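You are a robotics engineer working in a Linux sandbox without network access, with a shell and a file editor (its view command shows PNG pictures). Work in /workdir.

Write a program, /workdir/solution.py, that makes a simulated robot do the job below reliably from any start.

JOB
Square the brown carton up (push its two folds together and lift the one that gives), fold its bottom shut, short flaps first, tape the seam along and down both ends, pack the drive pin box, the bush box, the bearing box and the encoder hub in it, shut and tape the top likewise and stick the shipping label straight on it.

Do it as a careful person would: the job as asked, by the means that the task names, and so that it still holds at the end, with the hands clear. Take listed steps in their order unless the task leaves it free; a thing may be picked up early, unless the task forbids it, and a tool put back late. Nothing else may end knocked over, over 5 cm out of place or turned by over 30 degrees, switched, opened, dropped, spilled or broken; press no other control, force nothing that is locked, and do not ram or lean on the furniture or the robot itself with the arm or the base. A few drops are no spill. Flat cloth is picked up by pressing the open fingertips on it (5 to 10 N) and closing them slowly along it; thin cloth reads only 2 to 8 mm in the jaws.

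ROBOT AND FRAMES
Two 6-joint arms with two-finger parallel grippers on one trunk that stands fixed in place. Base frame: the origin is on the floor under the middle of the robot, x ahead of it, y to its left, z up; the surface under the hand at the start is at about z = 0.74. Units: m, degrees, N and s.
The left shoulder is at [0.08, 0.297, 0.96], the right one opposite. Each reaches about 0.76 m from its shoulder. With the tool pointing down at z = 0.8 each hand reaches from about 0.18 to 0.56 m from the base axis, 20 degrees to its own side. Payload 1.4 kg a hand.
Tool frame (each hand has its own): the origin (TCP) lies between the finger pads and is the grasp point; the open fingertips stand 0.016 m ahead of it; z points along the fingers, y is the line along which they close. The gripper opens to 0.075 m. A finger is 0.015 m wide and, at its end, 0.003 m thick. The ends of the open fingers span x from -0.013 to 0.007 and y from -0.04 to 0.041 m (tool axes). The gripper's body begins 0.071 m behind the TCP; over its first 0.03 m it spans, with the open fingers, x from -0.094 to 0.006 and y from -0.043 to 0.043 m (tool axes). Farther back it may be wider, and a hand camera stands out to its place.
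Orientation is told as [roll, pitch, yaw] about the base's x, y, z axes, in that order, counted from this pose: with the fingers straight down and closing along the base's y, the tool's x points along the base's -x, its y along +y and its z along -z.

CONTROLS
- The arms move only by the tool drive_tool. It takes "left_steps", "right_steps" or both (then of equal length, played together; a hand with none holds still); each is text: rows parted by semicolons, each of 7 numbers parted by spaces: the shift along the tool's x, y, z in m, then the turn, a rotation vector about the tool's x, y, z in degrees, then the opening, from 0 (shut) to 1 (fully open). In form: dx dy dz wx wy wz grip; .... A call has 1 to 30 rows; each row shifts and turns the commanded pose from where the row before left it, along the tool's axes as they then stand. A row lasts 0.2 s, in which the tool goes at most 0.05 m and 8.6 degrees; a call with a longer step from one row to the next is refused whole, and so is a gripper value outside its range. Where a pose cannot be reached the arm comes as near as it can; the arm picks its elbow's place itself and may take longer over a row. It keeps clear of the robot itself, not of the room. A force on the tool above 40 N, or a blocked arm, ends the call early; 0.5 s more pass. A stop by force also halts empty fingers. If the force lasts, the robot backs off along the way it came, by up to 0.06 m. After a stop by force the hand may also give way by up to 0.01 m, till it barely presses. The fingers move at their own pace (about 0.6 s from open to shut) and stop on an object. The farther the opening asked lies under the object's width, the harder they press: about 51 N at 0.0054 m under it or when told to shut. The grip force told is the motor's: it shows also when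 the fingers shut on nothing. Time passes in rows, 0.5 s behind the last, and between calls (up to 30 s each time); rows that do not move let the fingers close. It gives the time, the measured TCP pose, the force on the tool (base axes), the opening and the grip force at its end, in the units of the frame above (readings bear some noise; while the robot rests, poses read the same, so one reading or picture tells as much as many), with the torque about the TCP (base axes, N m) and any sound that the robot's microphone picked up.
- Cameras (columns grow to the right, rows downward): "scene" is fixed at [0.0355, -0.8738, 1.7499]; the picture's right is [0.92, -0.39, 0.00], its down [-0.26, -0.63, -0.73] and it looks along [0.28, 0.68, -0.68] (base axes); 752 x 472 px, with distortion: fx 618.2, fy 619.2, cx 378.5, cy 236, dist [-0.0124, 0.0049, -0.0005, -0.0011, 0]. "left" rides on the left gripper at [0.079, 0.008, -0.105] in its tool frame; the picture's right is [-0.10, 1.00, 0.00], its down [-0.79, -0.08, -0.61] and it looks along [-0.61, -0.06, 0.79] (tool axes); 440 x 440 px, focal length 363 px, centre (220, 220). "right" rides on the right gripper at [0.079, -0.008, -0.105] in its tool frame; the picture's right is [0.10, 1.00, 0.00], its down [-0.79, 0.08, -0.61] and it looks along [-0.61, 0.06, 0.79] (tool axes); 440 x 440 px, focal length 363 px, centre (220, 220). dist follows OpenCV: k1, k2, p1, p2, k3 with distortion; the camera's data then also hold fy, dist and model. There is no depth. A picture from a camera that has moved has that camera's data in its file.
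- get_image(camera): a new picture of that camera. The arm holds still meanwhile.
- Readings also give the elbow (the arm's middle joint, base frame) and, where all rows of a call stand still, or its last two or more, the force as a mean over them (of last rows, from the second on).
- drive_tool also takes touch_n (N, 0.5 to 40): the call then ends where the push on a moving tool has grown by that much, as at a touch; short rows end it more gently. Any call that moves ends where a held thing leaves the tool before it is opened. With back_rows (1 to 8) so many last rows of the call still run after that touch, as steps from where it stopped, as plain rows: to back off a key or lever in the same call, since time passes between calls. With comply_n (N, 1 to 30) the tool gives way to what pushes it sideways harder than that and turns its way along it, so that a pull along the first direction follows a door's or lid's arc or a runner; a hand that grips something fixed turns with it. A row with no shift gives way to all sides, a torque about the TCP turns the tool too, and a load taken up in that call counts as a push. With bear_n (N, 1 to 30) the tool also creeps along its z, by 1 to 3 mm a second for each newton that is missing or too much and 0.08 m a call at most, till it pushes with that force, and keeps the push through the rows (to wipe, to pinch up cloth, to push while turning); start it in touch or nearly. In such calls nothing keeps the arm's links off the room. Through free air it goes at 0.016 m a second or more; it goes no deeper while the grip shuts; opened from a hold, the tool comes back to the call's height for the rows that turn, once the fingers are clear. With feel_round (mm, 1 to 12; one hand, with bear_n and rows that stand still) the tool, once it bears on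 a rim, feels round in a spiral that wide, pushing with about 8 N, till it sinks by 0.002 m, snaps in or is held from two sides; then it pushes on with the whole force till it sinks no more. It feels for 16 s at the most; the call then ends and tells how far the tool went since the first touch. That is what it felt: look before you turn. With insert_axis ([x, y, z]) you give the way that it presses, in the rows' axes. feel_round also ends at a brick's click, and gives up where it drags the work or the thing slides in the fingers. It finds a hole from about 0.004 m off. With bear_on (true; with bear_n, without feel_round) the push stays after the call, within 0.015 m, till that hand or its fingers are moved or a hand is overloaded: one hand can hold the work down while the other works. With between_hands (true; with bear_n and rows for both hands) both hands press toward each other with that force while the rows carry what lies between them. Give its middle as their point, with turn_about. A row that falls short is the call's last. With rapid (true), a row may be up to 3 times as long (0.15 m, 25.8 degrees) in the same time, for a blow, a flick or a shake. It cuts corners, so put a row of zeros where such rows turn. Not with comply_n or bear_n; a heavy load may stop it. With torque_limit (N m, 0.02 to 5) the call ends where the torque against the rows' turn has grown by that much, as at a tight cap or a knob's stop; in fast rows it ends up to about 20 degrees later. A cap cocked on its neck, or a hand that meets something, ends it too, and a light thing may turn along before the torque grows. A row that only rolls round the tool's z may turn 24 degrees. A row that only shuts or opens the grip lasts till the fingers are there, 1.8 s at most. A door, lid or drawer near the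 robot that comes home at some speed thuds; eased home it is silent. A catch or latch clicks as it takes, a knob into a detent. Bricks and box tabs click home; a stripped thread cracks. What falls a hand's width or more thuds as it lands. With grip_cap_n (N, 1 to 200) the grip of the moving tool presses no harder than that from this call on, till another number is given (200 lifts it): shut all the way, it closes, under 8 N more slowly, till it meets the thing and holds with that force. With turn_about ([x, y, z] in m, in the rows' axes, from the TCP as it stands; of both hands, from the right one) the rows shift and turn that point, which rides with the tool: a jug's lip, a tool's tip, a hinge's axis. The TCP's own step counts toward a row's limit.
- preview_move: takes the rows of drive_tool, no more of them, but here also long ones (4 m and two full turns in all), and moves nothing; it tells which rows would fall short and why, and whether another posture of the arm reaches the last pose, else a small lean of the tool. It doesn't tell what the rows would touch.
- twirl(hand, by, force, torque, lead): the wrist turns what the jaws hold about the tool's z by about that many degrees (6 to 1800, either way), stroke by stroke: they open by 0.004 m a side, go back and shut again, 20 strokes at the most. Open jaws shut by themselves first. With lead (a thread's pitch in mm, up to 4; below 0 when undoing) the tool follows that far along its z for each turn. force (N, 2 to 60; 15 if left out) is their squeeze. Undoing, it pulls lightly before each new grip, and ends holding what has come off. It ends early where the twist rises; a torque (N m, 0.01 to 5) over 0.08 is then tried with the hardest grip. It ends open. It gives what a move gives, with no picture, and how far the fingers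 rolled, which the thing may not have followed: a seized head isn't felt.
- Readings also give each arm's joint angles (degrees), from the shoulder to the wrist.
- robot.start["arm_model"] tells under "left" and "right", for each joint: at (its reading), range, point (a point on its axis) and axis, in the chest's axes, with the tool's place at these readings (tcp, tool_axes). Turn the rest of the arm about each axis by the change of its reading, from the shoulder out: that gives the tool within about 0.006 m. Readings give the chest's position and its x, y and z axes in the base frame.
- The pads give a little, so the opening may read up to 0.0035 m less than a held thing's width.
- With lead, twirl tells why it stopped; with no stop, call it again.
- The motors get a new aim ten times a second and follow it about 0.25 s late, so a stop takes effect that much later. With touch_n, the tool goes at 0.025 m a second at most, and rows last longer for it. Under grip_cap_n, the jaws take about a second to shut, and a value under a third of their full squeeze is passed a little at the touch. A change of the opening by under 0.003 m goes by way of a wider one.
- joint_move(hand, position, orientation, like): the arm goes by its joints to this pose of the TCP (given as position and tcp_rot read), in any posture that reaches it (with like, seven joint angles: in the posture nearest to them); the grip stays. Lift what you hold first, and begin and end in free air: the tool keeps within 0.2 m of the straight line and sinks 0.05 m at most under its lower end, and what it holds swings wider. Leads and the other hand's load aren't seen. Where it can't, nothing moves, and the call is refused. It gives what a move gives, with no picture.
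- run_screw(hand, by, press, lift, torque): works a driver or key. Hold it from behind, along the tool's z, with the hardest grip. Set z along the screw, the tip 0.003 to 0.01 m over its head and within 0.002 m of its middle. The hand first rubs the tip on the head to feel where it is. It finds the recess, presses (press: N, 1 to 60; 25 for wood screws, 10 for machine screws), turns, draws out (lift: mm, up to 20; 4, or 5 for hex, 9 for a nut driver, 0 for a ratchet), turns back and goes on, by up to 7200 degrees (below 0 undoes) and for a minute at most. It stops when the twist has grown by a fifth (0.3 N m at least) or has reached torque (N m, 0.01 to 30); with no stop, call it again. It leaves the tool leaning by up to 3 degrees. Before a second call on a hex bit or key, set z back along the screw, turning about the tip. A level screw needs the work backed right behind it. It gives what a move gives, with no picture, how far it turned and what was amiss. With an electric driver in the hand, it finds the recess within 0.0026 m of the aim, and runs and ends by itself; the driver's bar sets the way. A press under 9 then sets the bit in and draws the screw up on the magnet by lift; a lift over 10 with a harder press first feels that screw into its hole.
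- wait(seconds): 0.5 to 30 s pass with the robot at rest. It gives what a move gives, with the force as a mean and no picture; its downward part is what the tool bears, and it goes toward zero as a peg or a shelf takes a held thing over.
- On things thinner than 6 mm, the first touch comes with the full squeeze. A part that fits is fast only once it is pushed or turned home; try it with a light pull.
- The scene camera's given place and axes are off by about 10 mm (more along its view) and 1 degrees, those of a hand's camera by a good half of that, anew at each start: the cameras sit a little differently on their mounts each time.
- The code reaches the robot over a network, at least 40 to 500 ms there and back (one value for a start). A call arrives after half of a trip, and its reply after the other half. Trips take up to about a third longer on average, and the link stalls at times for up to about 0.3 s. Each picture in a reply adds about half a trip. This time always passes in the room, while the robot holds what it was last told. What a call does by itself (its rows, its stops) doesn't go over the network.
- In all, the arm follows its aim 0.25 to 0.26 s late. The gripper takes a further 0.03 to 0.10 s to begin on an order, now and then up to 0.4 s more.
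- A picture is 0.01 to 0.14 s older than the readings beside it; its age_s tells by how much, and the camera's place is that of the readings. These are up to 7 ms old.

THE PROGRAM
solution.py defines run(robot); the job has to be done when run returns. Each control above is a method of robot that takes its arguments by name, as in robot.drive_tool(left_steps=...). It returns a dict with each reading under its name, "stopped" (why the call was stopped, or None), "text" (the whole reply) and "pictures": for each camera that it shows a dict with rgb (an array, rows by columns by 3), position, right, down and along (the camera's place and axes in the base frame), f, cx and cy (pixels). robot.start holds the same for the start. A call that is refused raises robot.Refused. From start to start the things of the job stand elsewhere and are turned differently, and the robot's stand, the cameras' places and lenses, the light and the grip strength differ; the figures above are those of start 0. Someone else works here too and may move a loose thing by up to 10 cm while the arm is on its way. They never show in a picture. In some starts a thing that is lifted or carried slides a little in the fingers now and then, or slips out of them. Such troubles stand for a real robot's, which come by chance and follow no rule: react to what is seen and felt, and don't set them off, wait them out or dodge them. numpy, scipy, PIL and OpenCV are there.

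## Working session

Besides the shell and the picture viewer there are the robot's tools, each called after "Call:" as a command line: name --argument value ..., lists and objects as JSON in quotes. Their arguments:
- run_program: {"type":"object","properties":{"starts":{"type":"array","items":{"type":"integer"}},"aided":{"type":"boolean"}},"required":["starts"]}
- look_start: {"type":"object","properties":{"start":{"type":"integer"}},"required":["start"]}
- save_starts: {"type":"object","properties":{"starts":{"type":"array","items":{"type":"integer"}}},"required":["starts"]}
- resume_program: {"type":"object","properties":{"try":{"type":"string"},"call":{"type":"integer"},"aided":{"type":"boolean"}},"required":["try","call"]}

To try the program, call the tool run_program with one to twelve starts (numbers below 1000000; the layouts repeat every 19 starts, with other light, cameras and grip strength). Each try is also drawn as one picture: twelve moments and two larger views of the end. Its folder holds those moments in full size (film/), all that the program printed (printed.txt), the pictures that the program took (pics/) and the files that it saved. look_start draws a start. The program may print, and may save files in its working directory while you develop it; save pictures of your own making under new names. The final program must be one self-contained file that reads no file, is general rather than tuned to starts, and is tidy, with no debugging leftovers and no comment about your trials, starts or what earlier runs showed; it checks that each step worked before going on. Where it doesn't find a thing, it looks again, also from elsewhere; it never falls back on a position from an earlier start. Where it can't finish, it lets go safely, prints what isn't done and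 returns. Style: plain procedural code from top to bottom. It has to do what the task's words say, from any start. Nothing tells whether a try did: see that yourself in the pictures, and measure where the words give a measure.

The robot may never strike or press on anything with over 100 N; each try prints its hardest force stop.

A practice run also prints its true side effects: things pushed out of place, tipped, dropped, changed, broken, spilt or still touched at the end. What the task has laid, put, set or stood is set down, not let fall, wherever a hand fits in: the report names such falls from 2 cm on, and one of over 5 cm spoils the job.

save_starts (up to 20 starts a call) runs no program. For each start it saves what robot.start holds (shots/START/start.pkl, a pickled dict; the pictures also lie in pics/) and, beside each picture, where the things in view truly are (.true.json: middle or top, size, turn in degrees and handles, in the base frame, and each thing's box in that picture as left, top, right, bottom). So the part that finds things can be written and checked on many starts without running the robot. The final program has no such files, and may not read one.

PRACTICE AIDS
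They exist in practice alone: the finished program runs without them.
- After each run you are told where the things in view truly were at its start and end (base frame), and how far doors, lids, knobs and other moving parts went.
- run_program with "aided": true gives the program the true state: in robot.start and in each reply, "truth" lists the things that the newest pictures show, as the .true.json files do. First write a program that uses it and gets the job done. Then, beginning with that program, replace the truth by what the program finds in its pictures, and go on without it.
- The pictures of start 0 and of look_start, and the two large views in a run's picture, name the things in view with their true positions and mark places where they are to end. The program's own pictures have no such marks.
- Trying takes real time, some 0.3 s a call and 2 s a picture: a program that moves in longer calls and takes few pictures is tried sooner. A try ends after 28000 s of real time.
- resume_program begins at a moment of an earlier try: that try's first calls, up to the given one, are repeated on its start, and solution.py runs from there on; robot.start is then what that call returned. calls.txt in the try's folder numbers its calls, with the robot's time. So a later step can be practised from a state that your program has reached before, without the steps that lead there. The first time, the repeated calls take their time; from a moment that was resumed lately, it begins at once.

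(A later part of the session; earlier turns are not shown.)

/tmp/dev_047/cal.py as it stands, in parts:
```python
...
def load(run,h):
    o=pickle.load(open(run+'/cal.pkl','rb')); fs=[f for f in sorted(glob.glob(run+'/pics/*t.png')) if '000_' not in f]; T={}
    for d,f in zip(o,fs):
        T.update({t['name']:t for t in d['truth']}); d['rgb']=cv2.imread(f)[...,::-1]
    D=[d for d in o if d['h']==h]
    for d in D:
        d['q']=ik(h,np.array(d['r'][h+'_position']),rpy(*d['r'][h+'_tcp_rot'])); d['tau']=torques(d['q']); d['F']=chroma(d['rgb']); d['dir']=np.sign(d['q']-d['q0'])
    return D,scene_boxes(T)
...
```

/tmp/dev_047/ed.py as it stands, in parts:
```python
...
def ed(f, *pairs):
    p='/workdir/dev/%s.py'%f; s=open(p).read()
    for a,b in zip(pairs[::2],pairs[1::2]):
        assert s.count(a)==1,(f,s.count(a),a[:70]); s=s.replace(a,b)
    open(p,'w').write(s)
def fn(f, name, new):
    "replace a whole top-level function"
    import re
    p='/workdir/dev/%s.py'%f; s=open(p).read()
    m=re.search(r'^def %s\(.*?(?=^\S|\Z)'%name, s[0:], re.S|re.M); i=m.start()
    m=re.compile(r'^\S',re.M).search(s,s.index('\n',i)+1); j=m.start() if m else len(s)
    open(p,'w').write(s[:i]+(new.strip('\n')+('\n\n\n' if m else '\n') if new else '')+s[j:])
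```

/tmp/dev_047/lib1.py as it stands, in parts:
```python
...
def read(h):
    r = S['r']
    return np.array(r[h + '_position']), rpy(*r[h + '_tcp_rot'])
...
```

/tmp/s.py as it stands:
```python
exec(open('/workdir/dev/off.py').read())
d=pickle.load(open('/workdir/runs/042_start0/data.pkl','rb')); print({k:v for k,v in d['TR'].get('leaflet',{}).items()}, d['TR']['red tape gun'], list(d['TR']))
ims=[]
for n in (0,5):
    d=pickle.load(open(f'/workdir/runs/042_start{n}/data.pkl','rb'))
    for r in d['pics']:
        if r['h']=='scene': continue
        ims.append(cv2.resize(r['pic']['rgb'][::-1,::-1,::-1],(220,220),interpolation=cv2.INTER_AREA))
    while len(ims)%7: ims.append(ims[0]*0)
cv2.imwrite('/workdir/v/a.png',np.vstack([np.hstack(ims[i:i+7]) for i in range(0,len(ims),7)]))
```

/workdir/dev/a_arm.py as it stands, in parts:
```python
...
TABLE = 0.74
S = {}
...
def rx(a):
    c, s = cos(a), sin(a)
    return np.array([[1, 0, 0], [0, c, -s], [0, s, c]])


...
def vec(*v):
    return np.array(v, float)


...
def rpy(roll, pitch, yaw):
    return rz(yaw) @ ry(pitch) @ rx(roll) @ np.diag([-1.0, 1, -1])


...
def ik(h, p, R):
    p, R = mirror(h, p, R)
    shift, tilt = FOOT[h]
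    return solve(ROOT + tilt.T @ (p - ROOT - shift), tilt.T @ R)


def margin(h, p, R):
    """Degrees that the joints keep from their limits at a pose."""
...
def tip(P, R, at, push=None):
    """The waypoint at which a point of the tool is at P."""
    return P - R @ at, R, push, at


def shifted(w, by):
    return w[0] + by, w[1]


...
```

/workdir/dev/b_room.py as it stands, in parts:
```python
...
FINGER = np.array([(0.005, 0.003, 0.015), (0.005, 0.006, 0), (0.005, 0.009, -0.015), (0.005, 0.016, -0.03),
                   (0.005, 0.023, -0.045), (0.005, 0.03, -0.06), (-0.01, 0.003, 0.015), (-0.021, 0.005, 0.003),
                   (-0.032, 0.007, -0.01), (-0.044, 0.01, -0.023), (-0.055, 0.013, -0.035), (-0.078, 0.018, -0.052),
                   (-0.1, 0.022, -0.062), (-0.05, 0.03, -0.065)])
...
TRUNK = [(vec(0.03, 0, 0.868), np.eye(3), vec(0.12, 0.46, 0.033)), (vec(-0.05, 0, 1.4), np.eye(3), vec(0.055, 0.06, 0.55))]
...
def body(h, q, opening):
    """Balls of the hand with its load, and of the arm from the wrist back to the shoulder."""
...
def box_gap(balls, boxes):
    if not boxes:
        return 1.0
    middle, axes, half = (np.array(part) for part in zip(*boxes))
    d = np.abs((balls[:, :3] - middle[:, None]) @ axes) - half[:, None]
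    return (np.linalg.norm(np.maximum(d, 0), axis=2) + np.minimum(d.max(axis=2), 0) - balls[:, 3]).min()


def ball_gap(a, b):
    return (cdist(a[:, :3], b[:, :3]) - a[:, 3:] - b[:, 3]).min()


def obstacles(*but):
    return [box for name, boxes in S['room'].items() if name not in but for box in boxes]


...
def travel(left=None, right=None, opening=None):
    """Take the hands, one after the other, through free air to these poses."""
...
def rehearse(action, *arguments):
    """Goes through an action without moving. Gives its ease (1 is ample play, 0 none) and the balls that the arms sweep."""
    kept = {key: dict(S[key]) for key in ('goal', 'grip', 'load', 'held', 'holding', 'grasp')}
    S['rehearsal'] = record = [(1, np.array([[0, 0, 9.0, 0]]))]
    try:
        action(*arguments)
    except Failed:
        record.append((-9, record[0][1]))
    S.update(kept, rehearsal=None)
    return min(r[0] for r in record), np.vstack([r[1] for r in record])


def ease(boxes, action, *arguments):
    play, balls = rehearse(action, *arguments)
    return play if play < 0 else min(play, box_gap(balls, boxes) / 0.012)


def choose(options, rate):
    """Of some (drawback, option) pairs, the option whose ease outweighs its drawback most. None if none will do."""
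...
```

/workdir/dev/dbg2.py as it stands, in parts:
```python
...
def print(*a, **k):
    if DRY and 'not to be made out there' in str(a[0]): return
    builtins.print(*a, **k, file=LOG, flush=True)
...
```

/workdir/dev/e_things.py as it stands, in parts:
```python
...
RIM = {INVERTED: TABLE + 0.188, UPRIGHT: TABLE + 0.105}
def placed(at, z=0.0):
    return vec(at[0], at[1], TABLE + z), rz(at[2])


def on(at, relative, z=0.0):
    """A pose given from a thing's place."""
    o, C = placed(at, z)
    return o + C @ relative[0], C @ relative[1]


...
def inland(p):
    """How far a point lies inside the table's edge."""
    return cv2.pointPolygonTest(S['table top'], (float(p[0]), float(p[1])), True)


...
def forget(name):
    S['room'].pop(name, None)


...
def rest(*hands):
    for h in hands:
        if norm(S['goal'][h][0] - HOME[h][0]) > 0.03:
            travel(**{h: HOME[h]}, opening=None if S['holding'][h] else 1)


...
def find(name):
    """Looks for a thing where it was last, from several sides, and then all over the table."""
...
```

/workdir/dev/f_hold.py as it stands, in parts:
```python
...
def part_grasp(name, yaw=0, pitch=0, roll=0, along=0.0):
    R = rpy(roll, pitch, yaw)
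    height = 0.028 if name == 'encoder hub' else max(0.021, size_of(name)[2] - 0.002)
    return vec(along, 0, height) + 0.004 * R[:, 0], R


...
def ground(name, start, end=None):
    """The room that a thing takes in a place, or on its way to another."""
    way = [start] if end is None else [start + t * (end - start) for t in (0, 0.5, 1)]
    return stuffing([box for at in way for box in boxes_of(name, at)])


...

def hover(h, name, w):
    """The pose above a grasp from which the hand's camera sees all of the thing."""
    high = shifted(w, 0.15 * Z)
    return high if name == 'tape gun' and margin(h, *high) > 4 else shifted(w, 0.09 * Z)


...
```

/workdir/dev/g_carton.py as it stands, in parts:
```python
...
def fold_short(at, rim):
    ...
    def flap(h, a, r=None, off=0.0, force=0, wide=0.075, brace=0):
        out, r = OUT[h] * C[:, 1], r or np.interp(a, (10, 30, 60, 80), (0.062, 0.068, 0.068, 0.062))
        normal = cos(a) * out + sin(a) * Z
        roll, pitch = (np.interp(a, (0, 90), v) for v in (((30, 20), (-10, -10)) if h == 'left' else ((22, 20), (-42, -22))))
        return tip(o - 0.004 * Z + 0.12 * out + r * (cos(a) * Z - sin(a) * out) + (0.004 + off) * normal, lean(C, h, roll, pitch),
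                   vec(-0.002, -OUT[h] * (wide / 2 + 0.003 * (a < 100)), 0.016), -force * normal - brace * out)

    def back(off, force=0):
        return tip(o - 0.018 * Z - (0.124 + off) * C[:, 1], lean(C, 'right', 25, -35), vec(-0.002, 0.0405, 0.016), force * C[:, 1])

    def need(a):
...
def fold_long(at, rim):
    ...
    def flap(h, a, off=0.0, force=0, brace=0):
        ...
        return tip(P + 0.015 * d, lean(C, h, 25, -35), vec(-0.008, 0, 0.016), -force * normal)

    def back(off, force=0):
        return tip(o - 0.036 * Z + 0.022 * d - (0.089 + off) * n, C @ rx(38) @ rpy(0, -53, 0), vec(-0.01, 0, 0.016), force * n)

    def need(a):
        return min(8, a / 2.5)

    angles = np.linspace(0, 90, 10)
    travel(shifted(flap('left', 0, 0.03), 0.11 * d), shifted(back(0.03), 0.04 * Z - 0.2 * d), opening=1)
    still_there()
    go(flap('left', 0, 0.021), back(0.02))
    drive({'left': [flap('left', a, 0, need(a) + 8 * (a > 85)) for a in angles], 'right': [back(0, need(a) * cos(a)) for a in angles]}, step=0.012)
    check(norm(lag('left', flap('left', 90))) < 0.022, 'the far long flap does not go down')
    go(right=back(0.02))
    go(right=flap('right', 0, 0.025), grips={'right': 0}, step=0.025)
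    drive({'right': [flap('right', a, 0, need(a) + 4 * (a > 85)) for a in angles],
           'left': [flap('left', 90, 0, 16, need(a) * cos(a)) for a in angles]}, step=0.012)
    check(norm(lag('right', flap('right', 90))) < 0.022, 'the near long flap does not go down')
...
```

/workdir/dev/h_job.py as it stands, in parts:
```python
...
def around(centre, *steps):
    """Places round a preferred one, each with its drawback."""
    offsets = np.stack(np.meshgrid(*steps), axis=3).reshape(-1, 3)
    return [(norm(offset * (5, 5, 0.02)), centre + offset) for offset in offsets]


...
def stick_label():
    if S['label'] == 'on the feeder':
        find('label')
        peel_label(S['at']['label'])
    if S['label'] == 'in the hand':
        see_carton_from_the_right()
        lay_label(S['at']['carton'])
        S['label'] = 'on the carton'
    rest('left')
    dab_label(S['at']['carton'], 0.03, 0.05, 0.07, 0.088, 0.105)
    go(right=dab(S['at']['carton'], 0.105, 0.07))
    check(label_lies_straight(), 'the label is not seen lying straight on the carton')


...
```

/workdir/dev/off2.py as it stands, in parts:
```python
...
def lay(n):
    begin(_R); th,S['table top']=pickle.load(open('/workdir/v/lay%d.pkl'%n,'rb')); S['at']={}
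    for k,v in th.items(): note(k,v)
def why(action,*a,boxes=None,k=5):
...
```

```bash
cd /workdir; cat dev/e_things.py; cat dev/off2.py
```

```text
# ---------------------------------------------------------------- the things
# A thing's place is (x, y, yaw); its shape is a set of convex pieces for each of its colours.
# The opened carton's place goes on with the angle between its walls and those of its eight flaps.

PARTS = {'drive pin box': ('green', vec(0.075, 0.042, 0.03)), 'bush box': ('red', vec(0.075, 0.05, 0.03)),
         'bearing box': ('blue', vec(0.052, 0.052, 0.02)), 'encoder hub': ('grey', vec(0.054, 0.054, 0.026))}
BULK = {'flat carton': [(0, -0.085, 0.137, 0.205, 0.014)],                 # middle, half sizes, height
        'lying carton': [(0, 0, 0.14, 0.138, 0.175)], 'standing carton': [(0, 0, 0.092, 0.128, 0.19)],
        'tape gun': [(-0.088, -0.017, 0.064, 0.01, 0.045), (0.037, 0.01, 0.05, 0.05, 0.058), (0.117, -0.035, 0.04, 0.025, 0.055)],
        'label': [(0.026, 0, 0.059, 0.06, 0.075), (-0.045, 0, 0.012, 0.038, 0.076)],
        'leaflet': [(0.016 * i, 0, 0.097 - 0.016 * i, 0.21, 0.066 * (i + 1)) for i in range(4)]}
YAWS = {'flat carton': range(-50, 51, 10), 'tape gun': range(-180, 180, 12),
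        'label': range(-60, 61, 15), 'leaflet': range(-20, 21, 10), 'drive pin box': range(0, 180, 20),
        'bush box': range(0, 180, 20), 'bearing box': range(0, 90, 15), 'encoder hub': [0]}
LOOSE = vec(0.03, 0.03, 20)
LYING, INVERTED, LYING_SHUT, UPRIGHT = 90, 180, 270, 360      # how far the carton is tipped from upright
BOTTOM, TOP = slice(4, 8), slice(8, 12)                       # its flaps in its place: left, right and the long ones
RIM = {INVERTED: TABLE + 0.188, UPRIGHT: TABLE + 0.105}


def placed(at, z=0.0):
    return vec(at[0], at[1], TABLE + z), rz(at[2])


def on(at, relative, z=0.0):
    """A pose given from a thing's place."""
    o, C = placed(at, z)
    return o + C @ relative[0], C @ relative[1]


def flat_shape(at):
    """The flat carton's place is the middle of the long wall that lies on the table."""
    o, C = placed(at)
    pieces = []
    for y0, z0, y1, z1 in ((0.12, 0, -0.12, 0), (-0.12, 0, -0.29, 0.0065), (0.12, 0.004, -0.05, 0.0105), (-0.05, 0.0105, -0.29, 0.0105)):
        for reach, inset in ((0.0505, 0), (0.1367 if z0 == z1 else 0.133, 0.0035)):
            pieces.append(o + np.array([(x, y, z + t) for x in (-reach, reach) for t in (0, 0.0035)
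                                        for y, z in ((y0 - inset, z0), (y1 + inset, z1))]) @ C.T)
    return {'brown': pieces}


def carton_frame(at, tipped):
    """The middle between the carton's walls, and its axes: y along the seam, z toward its top."""
    o, C = placed(at, RIM[tipped] - TABLE - 0.0505 if tipped in RIM else 0.088)
    return o, C @ ry(tipped)


def carton_shape(at):
    slant = rz(90 - at[3]) @ X
    walls = [(s * 0.12 * Y, slant, 0.085, s * cross(Z, slant), 0.083) for s in (1, -1)]
    walls += [(s * 0.085 * slant, Y, 0.12, s * X, 0.086) for s in (1, -1)]
    pieces = [m + CUBE * (0.0018, half + 0.0025, 0.0505) @ np.array([out, t, Z]) + 0.0019 * out for m, t, half, out, _ in walls]
    for end, angles in ((-Z, at[BOTTOM]), (Z, at[TOP])):
        for (m, t, half, out, length), a in zip(walls, np.radians(angles)):
            root = m + 0.0505 * end + 0.003 * (out * np.cos(a) + end * np.sin(a))
            pieces.append(np.array([root + s * (half - 0.0035) * t + r * (end * np.cos(a) - out * np.sin(a))
                                    for s in (-1, 1) for r in (-0.001, length)]))
    o, C = carton_frame(at, S['tipped'])
    if S['tipped'] not in RIM:
        o = o - 0.085 * (1 - slant[0]) * Z
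    return {'brown': [o + piece @ C.T for piece in pieces]}


def gun_shape(o, G):
    return {'orange': [drum(o + G @ vec(0.037, 0.0098, 0.001), G, 0.0535, 0.0245)],
            'red': [block(o + G @ vec(-0.088, -0.017, 0), G, (0.0635, 0.01, 0.0155))]}


def size_of(name):
    """After a fall a box may lie on its side, and the hub upside down."""
    size = PARTS[name][1]
    return size[[0, 2, 1]] if S['toppled'].get(name) and name != 'encoder hub' else size


def shape_of(name, at):
    if name == 'flat carton':
        return flat_shape(at)
    if name == 'carton':
        return carton_shape(np.concatenate([at, S['at'][name][len(at):]]))
    if name == 'tape gun':
        return gun_shape(*placed(at, 0.029))
    if name == 'label':
        return {'white': [block(*placed(at, 0.075), (0.0572, 0.0383, 0.0001))]}
    if name == 'leaflet':
        o, C = placed(at)
        return {'grey': [o + np.array([(x, y, z) for x, z in ((-0.0965, 0), (0.03, 0.265), (0.0965, 0)) for y in (-0.21, 0.21)]) @ C.T]}
    colour, size = PARTS[name][0], size_of(name)
    if name == 'encoder hub':
        flange = 0.022 if S['toppled'].get(name) else 0.004
        return {colour: [drum(*placed(at, flange), 0.027, 0.004), drum(*placed(at, 0.013), 0.0125, 0.013)]}
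    return {colour: [block(*placed(at, size[2] / 2), size / 2)]}


def boxes_of(name, at):
    o, C = placed(at)
    if name == 'carton':
        corners = (np.vstack(shape_of(name, at)['brown']) - o) @ C
        return [(o + C @ (corners.max(axis=0) + corners.min(axis=0)) / 2, C, np.ptp(corners, axis=0) / 2)]
    if name in PARTS:
        return [(o + size_of(name)[2] / 2 * Z, C, size_of(name) / 2)]
    return [(o + C @ vec(x, y, height / 2), C, vec(a, b, height / 2)) for x, y, a, b, height in BULK[name]]


def stuffing(boxes):
    """Balls that fill these boxes."""
    balls = []
    for middle, axes, half in boxes:
        r = min(half.min(), max(0.012, half.max() / 6))
        inner = np.stack(np.meshgrid(*(np.linspace(r - s, s - r, int(s / r + 0.9)) for s in half)), axis=3).reshape(-1, 3)
        balls.append(np.column_stack([middle + inner @ axes.T, np.full(len(inner), r)]))
    return np.vstack(balls)


def inland(p):
    """How far a point lies inside the table's edge."""
    return cv2.pointPolygonTest(S['table top'], (float(p[0]), float(p[1])), True)


def note(name, at):
    S['at'][name] = np.array(at, float)
    S['room'][name] = boxes_of(name, at)


def forget(name):
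    S['room'].pop(name, None)


# ---------------------------------------------------------------- finding

SURVEY = {'right': [(38, -6, 86, 68, 76, 91), (47, -9, 151, -8, 78, 93), (-55, 2, 153, 24, 23, 101), (-28, 37, 72, 76, 106, 27),
                    (11, 15, 129, 21, 154, -40), (30, 36, 104, 74, 155, -88), (46, 15, 103, 54, 77, -93),
                    (13, 7, 113, 65, 74, -67), (-42, 17, 115, 66, 56, -1)],
          'left': [(50, 15, 85, 62, 82, 47), (41, -2, 148, -9, 60, 89), (21, 14, 126, 5, 69, 89), (17, 45, 80, 58, 21, 104),
                   (-24, 17, 136, 69, 29, 95), (-35, 13, 132, 68, 26, 36), (52, -5, 85, 69, 101, -61),
                   (26, 26, 92, 57, 82, -101), (64, 4, 136, 59, 139, -45), (15, -18, 108, 76, 90, 0)]}
HOME = {'left': (vec(0.3, 0.38, 0.98), rpy(0, -10, 20)), 'right': (vec(0.3, -0.5, 0.98), rpy(0, -10, -20))}
ERROR_SPREAD = vec(1, 1.5, 1.5, 2.5, 2.5, 2.5, 12, 10, 8, 1.5, 1.5, 6, 6, 6, 0.6, 0.6, 0.6)


def rest(*hands):
    for h in hands:
        if norm(S['goal'][h][0] - HOME[h][0]) > 0.03:
            travel(**{h: HOME[h]}, opening=None if S['holding'][h] else 1)


def viewpoint(h, target, distance, side):
    """A free pose in which a hand's camera sees a point beyond the fingers, as nearly as may be from a given side."""
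    now, boxes, other = ik(h, *S['goal'][h]), obstacles(), other_arm(h)
    for up, nearer, offs in ((0.25, 1, (12, 24)), (0.1, 0.9, (12, 24, 36)), (0.15, 0.8, (15, 30, 45, 60))):
        aim, options = frame(MOUNT[h][1] @ vec(0, -up, 1), x=X), []
        for off, azimuth in [(0, 0)] + [(off, a) for off in offs for a in range(0, 360, 45)]:
            d = frame(side, x=vec(1, 0.03, 0.01)) @ rz(azimuth) @ ry(off) @ Z
            for spin in range(0, 360, 20):
                R = frame(-d, x=vec(0.03, 1, 0.01)) @ rz(spin) @ aim.T
                p = target + nearer * distance * d - R @ MOUNT[h][0]
                if d[2] > 0.4 and margin(h, p, R) > 6:
                    options.append((off + 0.12 * np.abs(ik(h, p, R) - now).max(), p, R))
        for _, p, R in sorted(options, key=lambda o: o[0]):
            if clearance(h, ik(h, p, R), 1, boxes, other) > 0.025:
                return p, R
    raise Failed('the %s hand finds no place to look from' % h)


def look_at(h, target, distance, side):
    travel(**{h: viewpoint(h, target, distance, side)}, opening=None if S['holding'][h] else 1)
    return look(h)


def sweep(side):
    """Views of the whole table from above."""
    views = []
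    for h, ys in (('left', (0.33, 0.18, 0.03, -0.1)), ('right', (-0.1, -0.28, -0.46, -0.64))):
        rest(OTHER[h])
        for y, x in zip(np.repeat(ys, 2), (0.3, 0.52, 0.52, 0.3) * 2):
            try:
                views.append(look_at(h, vec(x, y, TABLE), 0.36, side))
            except Failed as trouble:
                print(trouble)
    return views


def locate(name, views):
    """Fits a thing to these views, first near its last place, then anywhere. True if they bear it out."""
    def shape_at(at):
        return shape_of(name, at)

    def tried(at, reaches):
        at = np.concatenate([at, S['at'].get(name, at)[len(at):]])
        spread = LOOSE if len(at) == 3 else np.concatenate([LOOSE, [S['leaning']], np.where(at[4:] < 60, 5, 0.001)])
        at = fit(views, shape_at, at, spread, reaches)
        if name == 'carton':
            at = fit(views, shape_at, with_flaps_as_seen(views, at), spread, (8, 4, 3))
        good, bad = agreement(views, shape_at(at))
        if 'carton' in name:
            return good * (1 - misfit(views, shape_at(at)) / 0.07), at
        return good - {'leaflet': 0.3, 'drive pin box': 0.3, 'tape gun': 0.7}.get(name, 2) * bad, at

    def searched():
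        mark, at = tried(S['at'][name], (40, 25, 15, 8, 4, 3)) if name in S['at'] else (0, None)
        if mark >= 25 and name not in S['fallen']:
            return mark, at
        places = likely_cartons(views) if name == 'carton' else likely_places(views, shape_at, YAWS[name])
        return max([(mark, at)] + [tried(at, (25, 15, 8, 4, 3)) for at in places], key=lambda t: t[0])

    mark, at = searched()
    if name in S['fallen'] and name in PARTS:
        S['toppled'][name] = not S['toppled'].get(name)
        other = searched()
        if other[0] > max(25, 1.2 * mark):
            mark, at = other
        else:
            S['toppled'][name] = not S['toppled'][name]
    if mark >= 25:
        note(name, at)
    return mark >= 25


def upper_flaps():
    return BOTTOM if S['tipped'] == INVERTED else TOP


def with_flaps_as_seen(views, at):
    """A flap is taken to be as it was left, unless the views tell otherwise."""
    numbers = np.arange(len(at))
    for i in numbers[upper_flaps()]:
        options = [np.where(numbers == i, angle, at) for angle in (at[i], 0, 25, 50, 100 if i % 4 < 2 else 90)]
        at = options[np.argmin([misfit(views, carton_shape(o)) + 0.005 * (k > 0) for k, o in enumerate(options)])]
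    return at


def likely_cartons(views):
    """The places round its last one where the opened carton fits these views best."""
    last = S['at']['carton'][:3]
    corners = np.vstack(shape_of('carton', vec(0, 0, 0))['brown'])
    small = [dict(view, colour=view['colour'][1::4, 1::4], f=view['f'] / 4, centre=(view['centre'] - 1) / 4) for view in views]
    steps = 0.03 * np.arange(-5, 6)
    places = [last + (x, y, yaw) for x in steps for y in steps for yaw in range(-45, 46, 15)]
    return sorted(places, key=lambda at: misfit(small, {'brown': [corners @ rz(at[2]).T + (*at[:2], 0)]}))[:4]


def find(name):
    """Looks for a thing where it was last, from several sides, and then all over the table."""
    views, middle = [], placed(S['at'][name], 0.02)[0]
    h = 'left' if middle[1] > -0.05 else 'right'
    if norm(S['goal'][OTHER[h]][0] - middle) < 0.3:
        rest(OTHER[h])
    for side, distance in ((Z, 0.3), (vec(-0.5, 0.4, 1), 0.36), (vec(-0.5, -0.4, 1), 0.36)):
        views.append(look_at(h, middle, distance, side))
        if locate(name, views):
            return
    if not locate(name, sweep(vec(-0.2, 0, 1))):
        raise Failed('the %s is not to be seen' % name)


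def carton_view(name, h, azimuth):
    middle, C, half = S['room'][name][0]
    side = rz(azimuth) @ X
    if name == 'carton':
        return look_at(h, vec(*middle[:2], TABLE + min(0.12, half[2])), 0.5, side + 0.9 * Z)
    return look_at(h, middle + 0.11 * np.sign(side[1]) * C[:, 1], 0.38, side + 3 * Z)


def locate_carton(name, views):
    """While the carton is being tipped, it may stand either way."""
    for S['tipped'] in S['tippings']:
        if locate(name, views):
            S['tippings'] = [S['tipped']]
            return True
    return False


def find_carton(name='carton'):
    """Looks at the carton with each hand from its own side, and from more sides if need be."""
    views = []
    for h, azimuth in (('left', 115), ('right', -135), ('left', 150), ('right', -170), ('left', 90)):
        try:
            views.append(carton_view(name, h, azimuth))
        except Failed as trouble:
            print(trouble)
        if len(views) > 1 and locate_carton(name, views):
            return views
    views += sweep(vec(-0.2, 0, 1))
    check(locate_carton(name, views), 'the carton is not to be seen')
    return views


def still_there(name='carton', hands=HANDS):
    """A last look before the hands touch the carton."""
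    if S['rehearsal'] is None:
        views = [look(h) for h in hands]
        check(misfit(views, shape_of(name, S['at'][name])) < 0.2, 'the carton is not where it was')


def calibrate(views, places, errors, reaches):
    """Adjusts the errors of both arms and the things' places till all views agree. Gives them and the misfit in pixels."""
    tips = {h: find_tips(h, [v for v in views if v['hand'] == h]) for h in HANDS}
    usual = [solve(vec(x, y, 0.85), rpy(0, 0, 0)) for x, y in ((0.25, -0.15), (0.45, -0.3), (0.25, -0.45))]

    def shapes(x):
        for h, e in zip(HANDS, x[:34].reshape(2, 17)):
            set_errors(h, e)
        return [shape_of(name, at) for name, at in zip(places, x[34:].reshape(-1, 3))]

    def residuals(x):
        all_shapes = shapes(x)
        r = [misses(v, *c, all_shapes[i], p) for v, found in zip(views, pairs) for c in [camera(v)] for i, p in found]
        for h in HANDS:
            r += [(to_pixels(views[0], TIPS, *MOUNT[h]) - tips[h]).ravel()] * 8
            r += [200 * (SIDE[h] @ fk(h, q + ZERO[h])[0] - chain(q)[0]) for q in usual]
        return np.concatenate(r)

    x = np.concatenate([errors, *places.values()])
    guess = np.concatenate([0 * errors, *places.values()])
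    spread = np.concatenate([ERROR_SPREAD] * 2 + [LOOSE] * len(places))
    for reach in reaches:
        all_shapes = shapes(x)
        pairs = [[(i, p) for i, s in enumerate(all_shapes) for p in [pair_up(v, s, reach)] if len(p) > 4] for v in views]
        x = improve(residuals, x, guess, spread, reach / 4)
    shapes(x)
    return x[:34], dict(zip(places, x[34:].reshape(-1, 3)))


def survey():
    """Looks at the table in many postures, calibrates arms and cameras by it, and finds all things."""
    S.update(at={}, table={}, tippings=[LYING], room={'unknown': [(vec(0.45, 0, TABLE), np.eye(3), vec(0.3, 1, 0.085)),
                                                (vec(0.75, -0.28, 0.87), np.eye(3), vec(0.17, 0.38, 0.15))]})
    views = []
    for h, postures in SURVEY.items():
        rest(OTHER[h])
        for q in postures:
            travel(**{h: fk(h, vec(*q))}, opening=1)
            views.append(look(h))
        S['table'][h] = table_colour(views[-len(postures):])
    for view in views:
        sort_colours(view)
    S['table top'] = table_top(views)
    place = likely_places(views, flat_shape, YAWS['flat carton'])[0]
    errors, places = calibrate(views, {'flat carton': place}, np.zeros(34), (60, 40, 25, 15, 8, 5))
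    S['table top'] = table_top(views)
    note('flat carton', places['flat carton'])
    missing = [name for name in (*PARTS, 'tape gun', 'label') if not locate(name, views)]
    errors, places = calibrate(views, S['at'], errors, (8, 5, 3, 3))
    for name, at in places.items():
        note(name, at)
    for h in HANDS:
        S['goal'][h] = pose(h)
        good, bad = agreement([v for v in views if v['hand'] == h], flat_shape(S['at']['flat carton']))
        if good < 150 or bad > 0.12 * good:
            raise Failed('the views of the %s hand do not agree' % h)
    missing += [] if locate('leaflet', views) else ['leaflet']
    for side in (vec(-0.5, 0.3, 1), vec(-0.1, -0.4, 1)):
        views = sweep(side) if missing else views
        missing = [name for name in missing if not locate(name, views)]
    if missing:
        raise Failed('not to be seen: ' + ', '.join(missing))
    forget('unknown')
import os,sys,pickle,traceback,time
os.makedirs('/workdir/runs_dry/t',exist_ok=True); os.chdir('/workdir/runs_dry/t')
for f in ('a_arm','b_room','d_see','e_things','f_hold','g_carton','h_job','vz'): exec(compile(open('/workdir/dev/%s.py'%f).read(),f,'exec'))
np.set_printoptions(precision=3, suppress=True, linewidth=200)
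class _R: start=pickle.load(open('/workdir/shots/16/start.pkl','rb'))
def lay(n):
    begin(_R); th,S['table top']=pickle.load(open('/workdir/v/lay%d.pkl'%n,'rb')); S['at']={}
    for k,v in th.items(): note(k,v)
def why(action,*a,boxes=None,k=5):
    global imagine
    old=imagine; out=[]
    def im(paths,grips):
        loc=[f.name+':%d'%f.lineno for f in traceback.extract_stack() if f.filename in('g_carton','f_hold') and f.name not in('roll','<lambda>','dabs')]
        for h,path in paths.items():
            for w in path:
                q=ik(h,*w[:2]); fr=margin(h,*w[:2])
                if q is None: out.append((-9,loc[-1:],h,'unreach')); continue
                hand,arm=body(h,q,grips[h]); j=np.argmin(np.minimum(q-LIMITS[:,0],LIMITS[:,1]-q))
                out.append((round(fr/10,2),loc[-1:],h,'J%d=%.0f z%.2f'%(j+1,q[j],w[0][2]))); out.append((round(own_gap(hand,arm)/.012,2),loc[-1:],h,'self'))
                for n in boxes or ('leaflet','label'): out.append((round(box_gap(np.vstack([hand,arm[:10]]),S['room'][n])/.012,2),loc[-1:],h,n))
            S['goal'][h], S['grip'][h] = path[-1][:2], grips[h]
    imagine=im; rehearse(action,*a); imagine=old; seen=set(); r=[]
    for o in sorted(out,key=lambda o:o[0]):
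        key=(str(o[1]),o[2],o[3][:2])
        if key not in seen and o[0]<1: seen.add(key); r.append('%s %s %s %s'%(o[0],o[1][0] if o[1] else '',o[2][0],o[3]))
    return ' | '.join(r[:k])
def view(run,n,k):
    v,st=pickle.load(open(glob.glob('/workdir/runs/%03d_start%d/views/%03d.pkl'%(run,n,k))[0],'rb'))
    S.update(st['S']); ZERO.update(st['ZERO']); FOOT.update(st['FOOT']); MOUNT.update(st['MOUNT'])
    v.setdefault('held',[]); [S.setdefault(*kv) for kv in dict(toppled={},fallen=set(),packed=set(),label='on the feeder').items()]
    if v['hand'] in S['table']: sort_colours(v)
    return v
PAL=np.array([(60,120,80),(200,150,90),(255,130,0),(255,0,0),(0,0,255),(0,255,0),(220,220,220),(0,0,0),(90,0,90)],np.uint8)
def draw(v,shapes=(),cols=(),k=2,pal=False):
    im=cv2.resize(PAL[v['colour']] if pal else v['rgb'].astype(np.uint8),None,fx=k,fy=k,interpolation=cv2.INTER_CUBIC)
    for c in cols:
        for p in outline(v,c): cv2.circle(im,tuple(((p[:2]+.5)*k-.5).round().astype(int)),2,(255,0,255),-1)
    for s in shapes:
        for c,pieces in s.items():
            for p in silhouette(v,pieces): cv2.circle(im,tuple(((p[:2]+.5)*k-.5).round().astype(int)),1,(255,255,0),-1)
    cv2.putText(im,str(v['n']),(4,30),0,1,(0,255,255),2)
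    return im
```

```bash
cd /workdir; cat > /tmp/e1.py <<'EOF'
exec(open('/workdir/dev/ed.py').read())
ed('h_job', """        find('label')
        peel_label""", """        find('label')
        rest('right')
        peel_label""")
fn('f_hold','hover','''def hover(h, name, w):
    """The pose above a grasp from which the hand's camera sees all of the thing."""
    poses = [shifted(w, z * Z) for z in (0.15, 0.09, 0.06, 0.04)[name != 'tape gun':]]
    return next((p for p in poses if margin(h, *p) > 3), poses[-1])
''')
EOF
cat dev/ed.py; python3 /tmp/e1.py
cat > /tmp/w7.py <<'EOF'
exec(open('/workdir/dev/off2.py').read())
lay(7)
print(S['at'])
fixed = S['room']['leaflet'] + S['room']['label']
steps=np.arange(-4,5)
res=[]
t=time.time()
for d,at in around(vec(0.428, -0.175, 30), 0.007 * steps[::2], 0.015 * steps[::2], (0,-4,4)):
    free=min(inland(at)-0.07, box_gap(ground('standing carton',at), fixed+S['room']['tape gun']))/0.012
    e=ease(fixed, all_closing, at) if free>-5 else -9
    res.append((min(free,e),free,e,at))
print(time.time()-t)
for r in sorted(res,key=lambda r:-r[0])[:6]: print(r, why(all_closing,r[3]))
for r in sorted(res,key=lambda r:-r[2])[:3]: print(r, why(all_closing,r[3]))
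EOF
OMP_NUM_THREADS=1 timeout 250 python3 /tmp/w7.py; cat v/dry7.txt | tail -5
```

```text
import sys
def ed(f, *pairs):
    p='/workdir/dev/%s.py'%f; s=open(p).read()
    for a,b in zip(pairs[::2],pairs[1::2]):
        assert s.count(a)==1,(f,s.count(a),a[:70]); s=s.replace(a,b)
    open(p,'w').write(s)
def fn(f, name, new):
    "replace a whole top-level function"
    import re
    p='/workdir/dev/%s.py'%f; s=open(p).read()
    m=re.search(r'^def %s\(.*?(?=^\S|\Z)'%name, s[0:], re.S|re.M); i=m.start()
    m=re.compile(r'^\S',re.M).search(s,s.index('\n',i)+1); j=m.start() if m else len(s)
    open(p,'w').write(s[:i]+(new.strip('\n')+('\n\n\n' if m else '\n') if new else '')+s[j:])
{'drive pin box': array([  0.315,   0.097, -18.   ]), 'bush box': array([   0.307,    0.213, -120.   ]), 'bearing box': array([  0.194,   0.076, -55.   ]), 'encoder hub': array([   0.333,    0.313, -102.   ]), 'flat carton': array([  0.335,  -0.154, -11.   ]), 'tape gun': array([ 0.331, -0.544, 14.   ]), 'label': array([ 0.484,  0.08 , -7.   ]), 'leaflet': array([ 0.654, -0.301,  8.   ])}
13.363405466079712
(np.float64(-0.24057716992047778), np.float64(0.040946371005032), np.float64(-0.24057716992047778), array([ 0.414, -0.205, 30.   ])) -0.24 fold_long:204 r self | -0.24 fold_long:207 r self | -0.01 run_tape:259 r self | 0.05 run_tape:260 r self | 0.77 fold_short:155 r J4=80 z0.91
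(np.float64(-0.30698638139513085), np.float64(-0.30698638139513085), np.float64(-0.2405771699204801), array([ 0.414, -0.175, 30.   ])) -0.24 fold_long:204 r self | -0.24 fold_long:207 r self | -0.01 run_tape:259 r self | 0.05 run_tape:260 r self | 0.99 fold_long:204 r J3=165 z0.81
(np.float64(-0.6549191337952949), np.float64(-0.6549191337952949), np.float64(-0.24057716992047778), array([ 0.414, -0.145, 30.   ])) -0.24 fold_long:204 r self | -0.24 fold_long:207 r self | -0.01 run_tape:259 r self | 0.05 run_tape:260 r self | 0.64 fold_long:204 r J3=169 z0.81
(np.float64(-0.8664742911286518), np.float64(-0.7065979849139525), np.float64(-0.8664742911286518), array([ 0.414, -0.175, 34.   ])) -0.87 run_tape:259 r self | -0.73 run_tape:260 r self | 0.1 fold_short:155 r leaflet | 0.16 run_tape:242 r leaflet | 0.51 fold_long:204 r self
(np.float64(-0.8878045900201229), np.float64(0.1354488243463962), np.float64(-0.8878045900201229), array([ 0.414, -0.175, 26.   ])) -0.89 fold_long:204 r self | -0.89 fold_long:207 r self | 0.49 fold_long:204 r J3=170 z0.81 | 0.49 fold_long:207 r J3=170 z0.81 | 0.61 fold_long:205 r self
(np.float64(-0.8878045900201251), np.float64(0.48338157674656024), np.float64(-0.8878045900201251), array([ 0.414, -0.205, 26.   ])) -0.89 fold_long:204 r self | -0.89 fold_long:207 r self | 0.61 fold_long:205 r self | 0.62 fold_long:205 l J3=31 z0.98 | 0.94 fold_long:204 r J3=166 z0.81
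(np.float64(-1.1143663758601334), np.float64(-1.1143663758601334), np.float64(0.36104861507581487), array([ 0.428, -0.205, 30.   ])) 0.36 fold_short:155 r J4=84 z0.91 | 0.4 run_tape:242 r leaflet | 0.58 fold_short:155 r leaflet | 0.67 fold_short:167 r J4=81 z1.00 | 0.75 run_tape:241 r leaflet
(np.float64(-1.4622991282602964), np.float64(-1.4622991282602964), np.float64(0.04970139572765096), array([ 0.428, -0.175, 30.   ])) 0.05 run_tape:242 r leaflet | 0.23 fold_short:155 r leaflet | 0.62 run_tape:241 r leaflet | 0.62 run_tape:263 r leaflet | 0.83 fold_short:163 r leaflet
(np.float64(-2.965544627525627), np.float64(-2.965544627525627), np.float64(-0.22433041683474172), array([ 0.442, -0.145, 30.   ])) -1.45 run_tape:242 r leaflet | -0.58 fold_short:155 r leaflet | -0.23 fold_short:157 r leaflet | -0.23 fold_short:162 r leaflet | -0.08 run_tape:243 r leaflet
7 make room: no room to close the carton
Not done: make room; square the carton up; turn its bottom up; fold the short bottom flaps; shut and tape the bottom; lay the carton on its side; stand it upright; pack the drive pin box; pack the bush box; pack the bearing box; pEND t8 cpu12
```

```bash
cd /workdir; cat > /tmp/w7.py <<'EOF'
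exec(open('/workdir/dev/off2.py').read())
lay(7)
fixed = S['room']['leaflet'] + S['room']['label']
res=[]
for x in (0.407,0.414,0.421):
  for y in (-0.235,-0.22,-0.205,-0.19):
    for yaw in (24,27,30,33):
      at=vec(x,y,yaw)
      free=min(inland(at)-0.07, box_gap(ground('standing carton',at), fixed+S['room']['tape gun']))/0.012
      if free>-0.1: res.append((min(free,ease(fixed, all_closing, at)),free,at))
for r in sorted(res,key=lambda r:-r[0])[:8]: print(np.round(r[0],2),np.round(r[1],2),r[2], why(all_closing,r[2]))
at=vec(0.414,-0.205,28)
for rim in RIM.values():
    o, C = placed(at, rim - TABLE); n,d=C[:,0],C[:,1]
    for roll,pitch in ((38,-53),(38,-45),(45,-53),(45,-45),(50,-48),(30,-45),(38,-40)):
        w=tip(o - 0.036 * Z + 0.022 * d - (0.089 + 0.02) * n, C @ rx(roll) @ rpy(0, pitch, 0), vec(-0.01, 0, 0.016))
        q=ik('right',*w[:2]); hand,arm=body('right',q,1)
        print(rim,roll,pitch,np.round(q),round(box_gap(hand,TRUNK),3),round(box_gap(arm[:3],TRUNK),3),round(box_gap(hand[:4*len(FINGER)],TRUNK),3),round(ball_gap(hand,arm[10:]),3))
EOF
OMP_NUM_THREADS=1 timeout 250 python3 /tmp/w7.py; diff /tmp/dev_047/b_room.py dev/b_room.py
```

```text
-0.24 0.04 [ 0.414 -0.205 30.   ] -0.24 fold_long:204 r self | -0.24 fold_long:207 r self | -0.01 run_tape:259 r self | 0.05 run_tape:260 r self | 0.77 fold_short:155 r J4=80 z0.91
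-0.24 0.21 [ 0.414 -0.22  30.   ] -0.24 fold_long:204 r self | -0.24 fold_long:207 r self | -0.01 run_tape:259 r self | 0.05 run_tape:260 r self | 0.35 fold_short:155 r J4=85 z0.91
-0.74 0.19 [ 0.414 -0.19  27.   ] -0.74 fold_long:204 r self | -0.74 fold_long:207 r self | 0.72 run_tape:259 r self | 0.75 fold_long:205 r self | 0.75 run_tape:260 r self
-0.74 0.37 [ 0.414 -0.205 27.   ] -0.74 fold_long:204 r self | -0.74 fold_long:207 r self | 0.72 run_tape:259 r self | 0.75 fold_long:205 r self | 0.75 run_tape:260 r self
-0.82 0.79 [ 0.407 -0.22  30.   ] -0.82 fold_long:204 r self | -0.82 fold_long:207 r self | -0.57 run_tape:259 r self | -0.47 run_tape:260 r self | 0.53 fold_short:155 r J4=83 z0.91
-0.82 0.44 [ 0.407 -0.19  30.   ] -0.82 fold_long:204 r self | -0.82 fold_long:207 r self | -0.57 run_tape:259 r self | -0.47 run_tape:260 r self | 0.62 fold_long:205 r self
-0.82 0.62 [ 0.407 -0.205 30.   ] -0.82 fold_long:204 r self | -0.82 fold_long:207 r self | -0.57 run_tape:259 r self | -0.47 run_tape:260 r self | 0.62 fold_long:205 r self
-0.82 0.97 [ 0.407 -0.235 30.   ] -0.82 fold_long:204 r self | -0.82 fold_long:207 r self | -0.57 run_tape:259 r self | -0.47 run_tape:260 r self | 0.08 fold_short:155 r J4=87 z0.91
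0.9279999999999999 38 -53 [-22. -15. 155.  14.  32. -15.] -0.007 0.136 0.099 0.024
0.9279999999999999 38 -45 [-19.  -9. 146.  27.  35. -23.] 0.005 0.165 0.109 0.03
0.9279999999999999 45 -53 [-24.  -8. 152.  16.  27. -16.] -0.007 0.134 0.102 0.024
0.9279999999999999 45 -45 [-22.  -3. 143.  31.  30. -25.] 0.005 0.164 0.112 0.032
0.9279999999999999 50 -48 [-24.  -0. 145.  29.  26. -24.] -0.0 0.151 0.11 0.029
0.9279999999999999 30 -45 [-16. -16. 149.  24.  42. -20.] 0.005 0.166 0.103 0.028
0.9279999999999999 38 -40 [-17.  -6. 141.  34.  38. -26.] 0.017 0.183 0.115 0.038
0.845 38 -53 [-22.  11. 163. -20.  32. -15.] 0.006 0.061 0.08 0.072
0.845 38 -45 [-19.  10. 154.  -0.  35. -23.] 0.002 0.096 0.087 0.066
0.845 45 -53 [-24.  16. 159. -15.  27. -16.] 0.007 0.063 0.084 0.073
0.845 45 -45 [-22.  16. 150.   5.  30. -25.] 0.004 0.1 0.092 0.069
0.845 50 -48 [-24.  20. 150.   3.  26. -24.] 0.004 0.09 0.092 0.071
0.845 30 -45 [-16.   3. 159.  -6.  42. -20.] 0.0 0.092 0.082 0.063
0.845 38 -40 [-17.  11. 149.   9.  38. -26.] 0.008 0.117 0.092 0.065
85c85,86
<         return lack.sum() + 5e-5 * length[-1], lack.max(), gaps.min(), corners
---
>         detour = np.linalg.norm(np.diff(corners, axis=0) * (1, 1, 1, 0.5, 0.5, 0.3), axis=1).sum()
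>         return lack.sum() + 1e-4 * detour, lack.max(), gaps.min(), corners
88c89,90
<     best = judge([start + (end - start) * t for t in (1 / 3, 2 / 3)])
---
>     straight = np.array([start + (end - start) * t for t in (1 / 3, 2 / 3)])
>     best = judge(straight)
94a97,99
>     for _ in range(min(40, 40 * attempt)):
>         vias = best[3][1:3] + (straight - best[3][1:3]) * chance.random((2, 6)) * chance.integers(0, 2, 6) * chance.random()
>         best = min(best, judge(vias), key=lambda b: b[0])
107c112,113
<             drive({h: way}, {h: wide}, step=0.049, swing=8.5)
---
>             pace = 0.55 if S['holding'][h] else 1
>             drive({h: way}, {h: wide}, step=0.049 * pace, swing=8.5 * pace)
```

```bash
cd /workdir; cat > /tmp/e1.py <<'EOF'
exec(open('/workdir/dev/ed.py').read())
ed('b_room', """    kept = {key: dict(S[key]) for key in ('goal', 'grip', 'load', 'held', 'holding', 'grasp')}
    S['rehearsal'] = record = [(1, np.array([[0, 0, 9.0, 0]]))]""", """    kept = {key: dict(S[key]) for key in ('goal', 'grip', 'load', 'held', 'holding', 'grasp')}
    kept['rehearsal'] = S['rehearsal']
    S['rehearsal'] = record = [(1, np.array([[0, 0, 9.0, 0]]))]""", "S.update(kept, rehearsal=None)", "S.update(kept)")
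ed('g_carton', """    def back(off, force=0):
        return tip(o - 0.036 * Z + 0.022 * d - (0.089 + off) * n, C @ rx(38) @ rpy(0, -53, 0), vec(-0.01, 0, 0.016), force * n)
""", """    def back(off, force=0, pitch=None):
        R = C @ rx(38) @ rpy(0, pitch or usual, 0)
        return tip(o - 0.036 * Z + 0.022 * d - (0.089 + off) * n, R, vec(-0.01, 0, 0.016), force * n)
""", """    angles = np.linspace(0, 90, 10)
    travel(shifted(flap('left', 0, 0.03)""", """    angles = np.linspace(0, 90, 10)
    usual = choose([(abs(p + 53) / 25, p) for p in (-53, -58, -47, -42)], lambda p: ease([], go, None, back(0.02, 0, p))) or -53
    travel(shifted(flap('left', 0, 0.03)""")
EOF
python3 /tmp/e1.py; OMP_NUM_THREADS=1 timeout 250 python3 /tmp/w7.py | head -8; cat dev/k10.py
```

```text
0.37 0.37 [ 0.414 -0.205 27.   ] -0.74 fold_long:203 r self | -0.74 fold_long:206 r self | -0.74 fold_long:209 r self | 0.72 run_tape:261 r self | 0.75 fold_long:207 r self
0.19 0.19 [ 0.414 -0.19  27.   ] -0.74 fold_long:203 r self | -0.74 fold_long:206 r self | -0.74 fold_long:209 r self | 0.72 run_tape:261 r self | 0.75 fold_long:207 r self
0.14 0.77 [ 0.407 -0.19  27.   ] -1.32 fold_long:203 r self | -1.32 fold_long:206 r self | -1.32 fold_long:209 r self | 0.14 run_tape:261 r self | 0.17 fold_long:207 r self
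0.14 0.95 [ 0.407 -0.205 27.   ] -1.32 fold_long:203 r self | -1.32 fold_long:206 r self | -1.32 fold_long:209 r self | 0.14 run_tape:261 r self | 0.17 fold_long:207 r self
0.14 1.12 [ 0.407 -0.22  27.   ] -1.32 fold_long:203 r self | -1.32 fold_long:206 r self | -1.32 fold_long:209 r self | 0.14 run_tape:261 r self | 0.17 fold_long:207 r self
-0.01 0.21 [ 0.414 -0.22  30.   ] -0.24 fold_long:203 r self | -0.24 fold_long:206 r self | -0.24 fold_long:209 r self | -0.01 run_tape:261 r self | 0.05 run_tape:262 r self
-0.01 0.04 [ 0.414 -0.205 30.   ] -0.24 fold_long:203 r self | -0.24 fold_long:206 r self | -0.24 fold_long:209 r self | -0.01 run_tape:261 r self | 0.05 run_tape:262 r self
-0.57 0.79 [ 0.407 -0.22  30.   ] -0.82 fold_long:203 r self | -0.82 fold_long:206 r self | -0.82 fold_long:209 r self | -0.57 run_tape:261 r self | -0.47 run_tape:262 r self
exec(open('/workdir/dev/off2.py').read())
lay(3); forget('flat carton'); forget('encoder hub'); h='left'; name='drive pin box'; at=S['at'][name]; others=obstacles(name)
for distance in (0.045,0.09,0.14):
  for a in range(0,360,30):
    d=rz(at[2]+a)@X; end=at+distance*d
    free=min(inland(end)-0.04, box_gap(ground(name, at+0.4*distance*d, end), others)-0.002)
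    if free>0: print(distance,a+180,round(free,3),best_grasp(h,name,end,part_grasps(name)) is not None,end=' | ')
print()
for yaw in (0,180):
  for p in (0,-15,-30,-45,15,30,45): print(yaw,p,why(reach_down,h,on(at,part_grasp(name,yaw,p)),0.72,boxes=['label'],k=2))
```

View /workdir/shots/3/pics/000_scene.png

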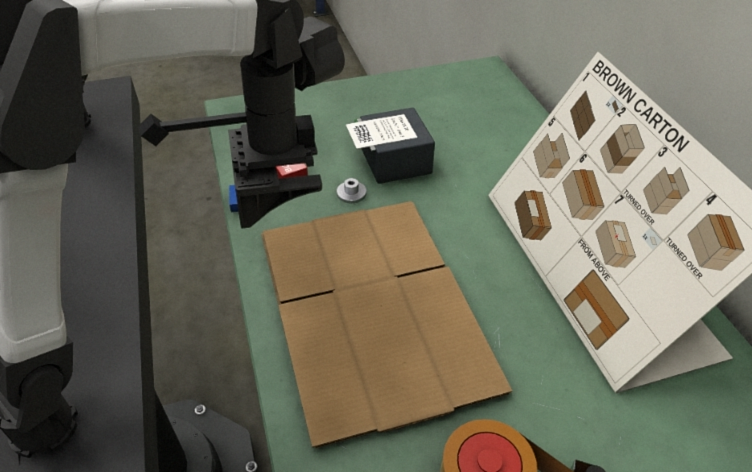

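```bash
cd /workdir; python3 -c "
import json
for t in json.load(open('shots/3/pics/000_scene.true.json')).get('things',[]) if isinstance(json.load(open('shots/3/pics/000_scene.true.json')),dict) else json.load(open('shots/3/pics/000_scene.true.json')): print(str(t)[:260])
" | grep -i "feed\|label\|pin"
cat > /tmp/w3.py <<'EOF'
exec(open('/workdir/dev/off2.py').read())
lay(3); forget('flat carton'); h='left'; name='drive pin box'; at=S['at'][name]; print(S['at'])
res=[]
for yaw in (0,180):
  for p in (-30,-45,-60,30,45,60):
    for roll in (-35,-25,-14,0,14,25,35):
      for along in (-0.022,0,0.022):
        g=part_grasp(name,yaw,p,roll,along)
        res.append((ease(obstacles(name),reach_down,h,on(at,g),0.72),yaw,p,roll,along))
for r in sorted(res,reverse=True)[:8]: print(r, why(reach_down,h,on(at,part_grasp(name,*r[1:])),0.72,boxes=['label'],k=2))
EOF
OMP_NUM_THREADS=1 timeout 250 python3 /tmp/w3.py
```

```text
{'name': 'drive pin box', 'centre': [0.607, 0.274, 0.755], 'size': [0.075, 0.042, 0.03], 'yaw': 180.0, 'tilt': 0, 'foot_top_z': [0.74, 0.77]}
{'name': 'shipping label', 'centre': [0.59, 0.18, 0.815], 'size': [0.076, 0.114, 0.0], 'yaw': -90.0, 'tilt': 0, 'foot_top_z': [0.814, 0.816], 'box': [346, 114, 417, 148]}
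{'drive pin box': array([  0.607,   0.274, 180.   ]), 'bush box': array([  0.414,   0.202, 102.   ]), 'bearing box': array([  0.325,   0.144, -97.   ]), 'encoder hub': array([0.513, 0.11 , 0.   ]), 'flat carton': array([ 0.475, -0.065,  0.   ]), 'tape gun': array([ 0.494, -0.463,  5.   ]), 'label': array([0.59, 0.18, 0.  ]), 'leaflet': array([ 0.845, -0.178,  0.444])}
(np.float64(0.021858314810432024), 180, -45, -14, 0.022) 0.02 reach_down:53 l label | 0.02 reach_down:54 l label
(np.float64(0.0218583148104274), 180, -60, -14, 0.022) 0.02 reach_down:53 l label | 0.02 reach_down:54 l label
(np.float64(-0.014850656161274827), 180, -60, -35, 0.022) -0.01 reach_down:53 l label | -0.01 reach_down:54 l label
(np.float64(-0.014850656161284078), 180, -30, -35, 0.022) -0.01 reach_down:53 l label | -0.01 reach_down:54 l label
(np.float64(-0.014850656161284078), 180, -30, -35, 0) -0.01 reach_down:53 l label | -0.01 reach_down:54 l label
(np.float64(-0.014850656161284078), 180, -30, -35, -0.022) -0.01 reach_down:53 l label | -0.01 reach_down:54 l label
(np.float64(-0.014850656161284078), 180, -45, -35, 0.022) -0.01 reach_down:53 l label | -0.01 reach_down:54 l label
(np.float64(-0.014850656161284078), 180, -45, -35, -0.022) -0.01 reach_down:53 l label | -0.01 reach_down:54 l label
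```

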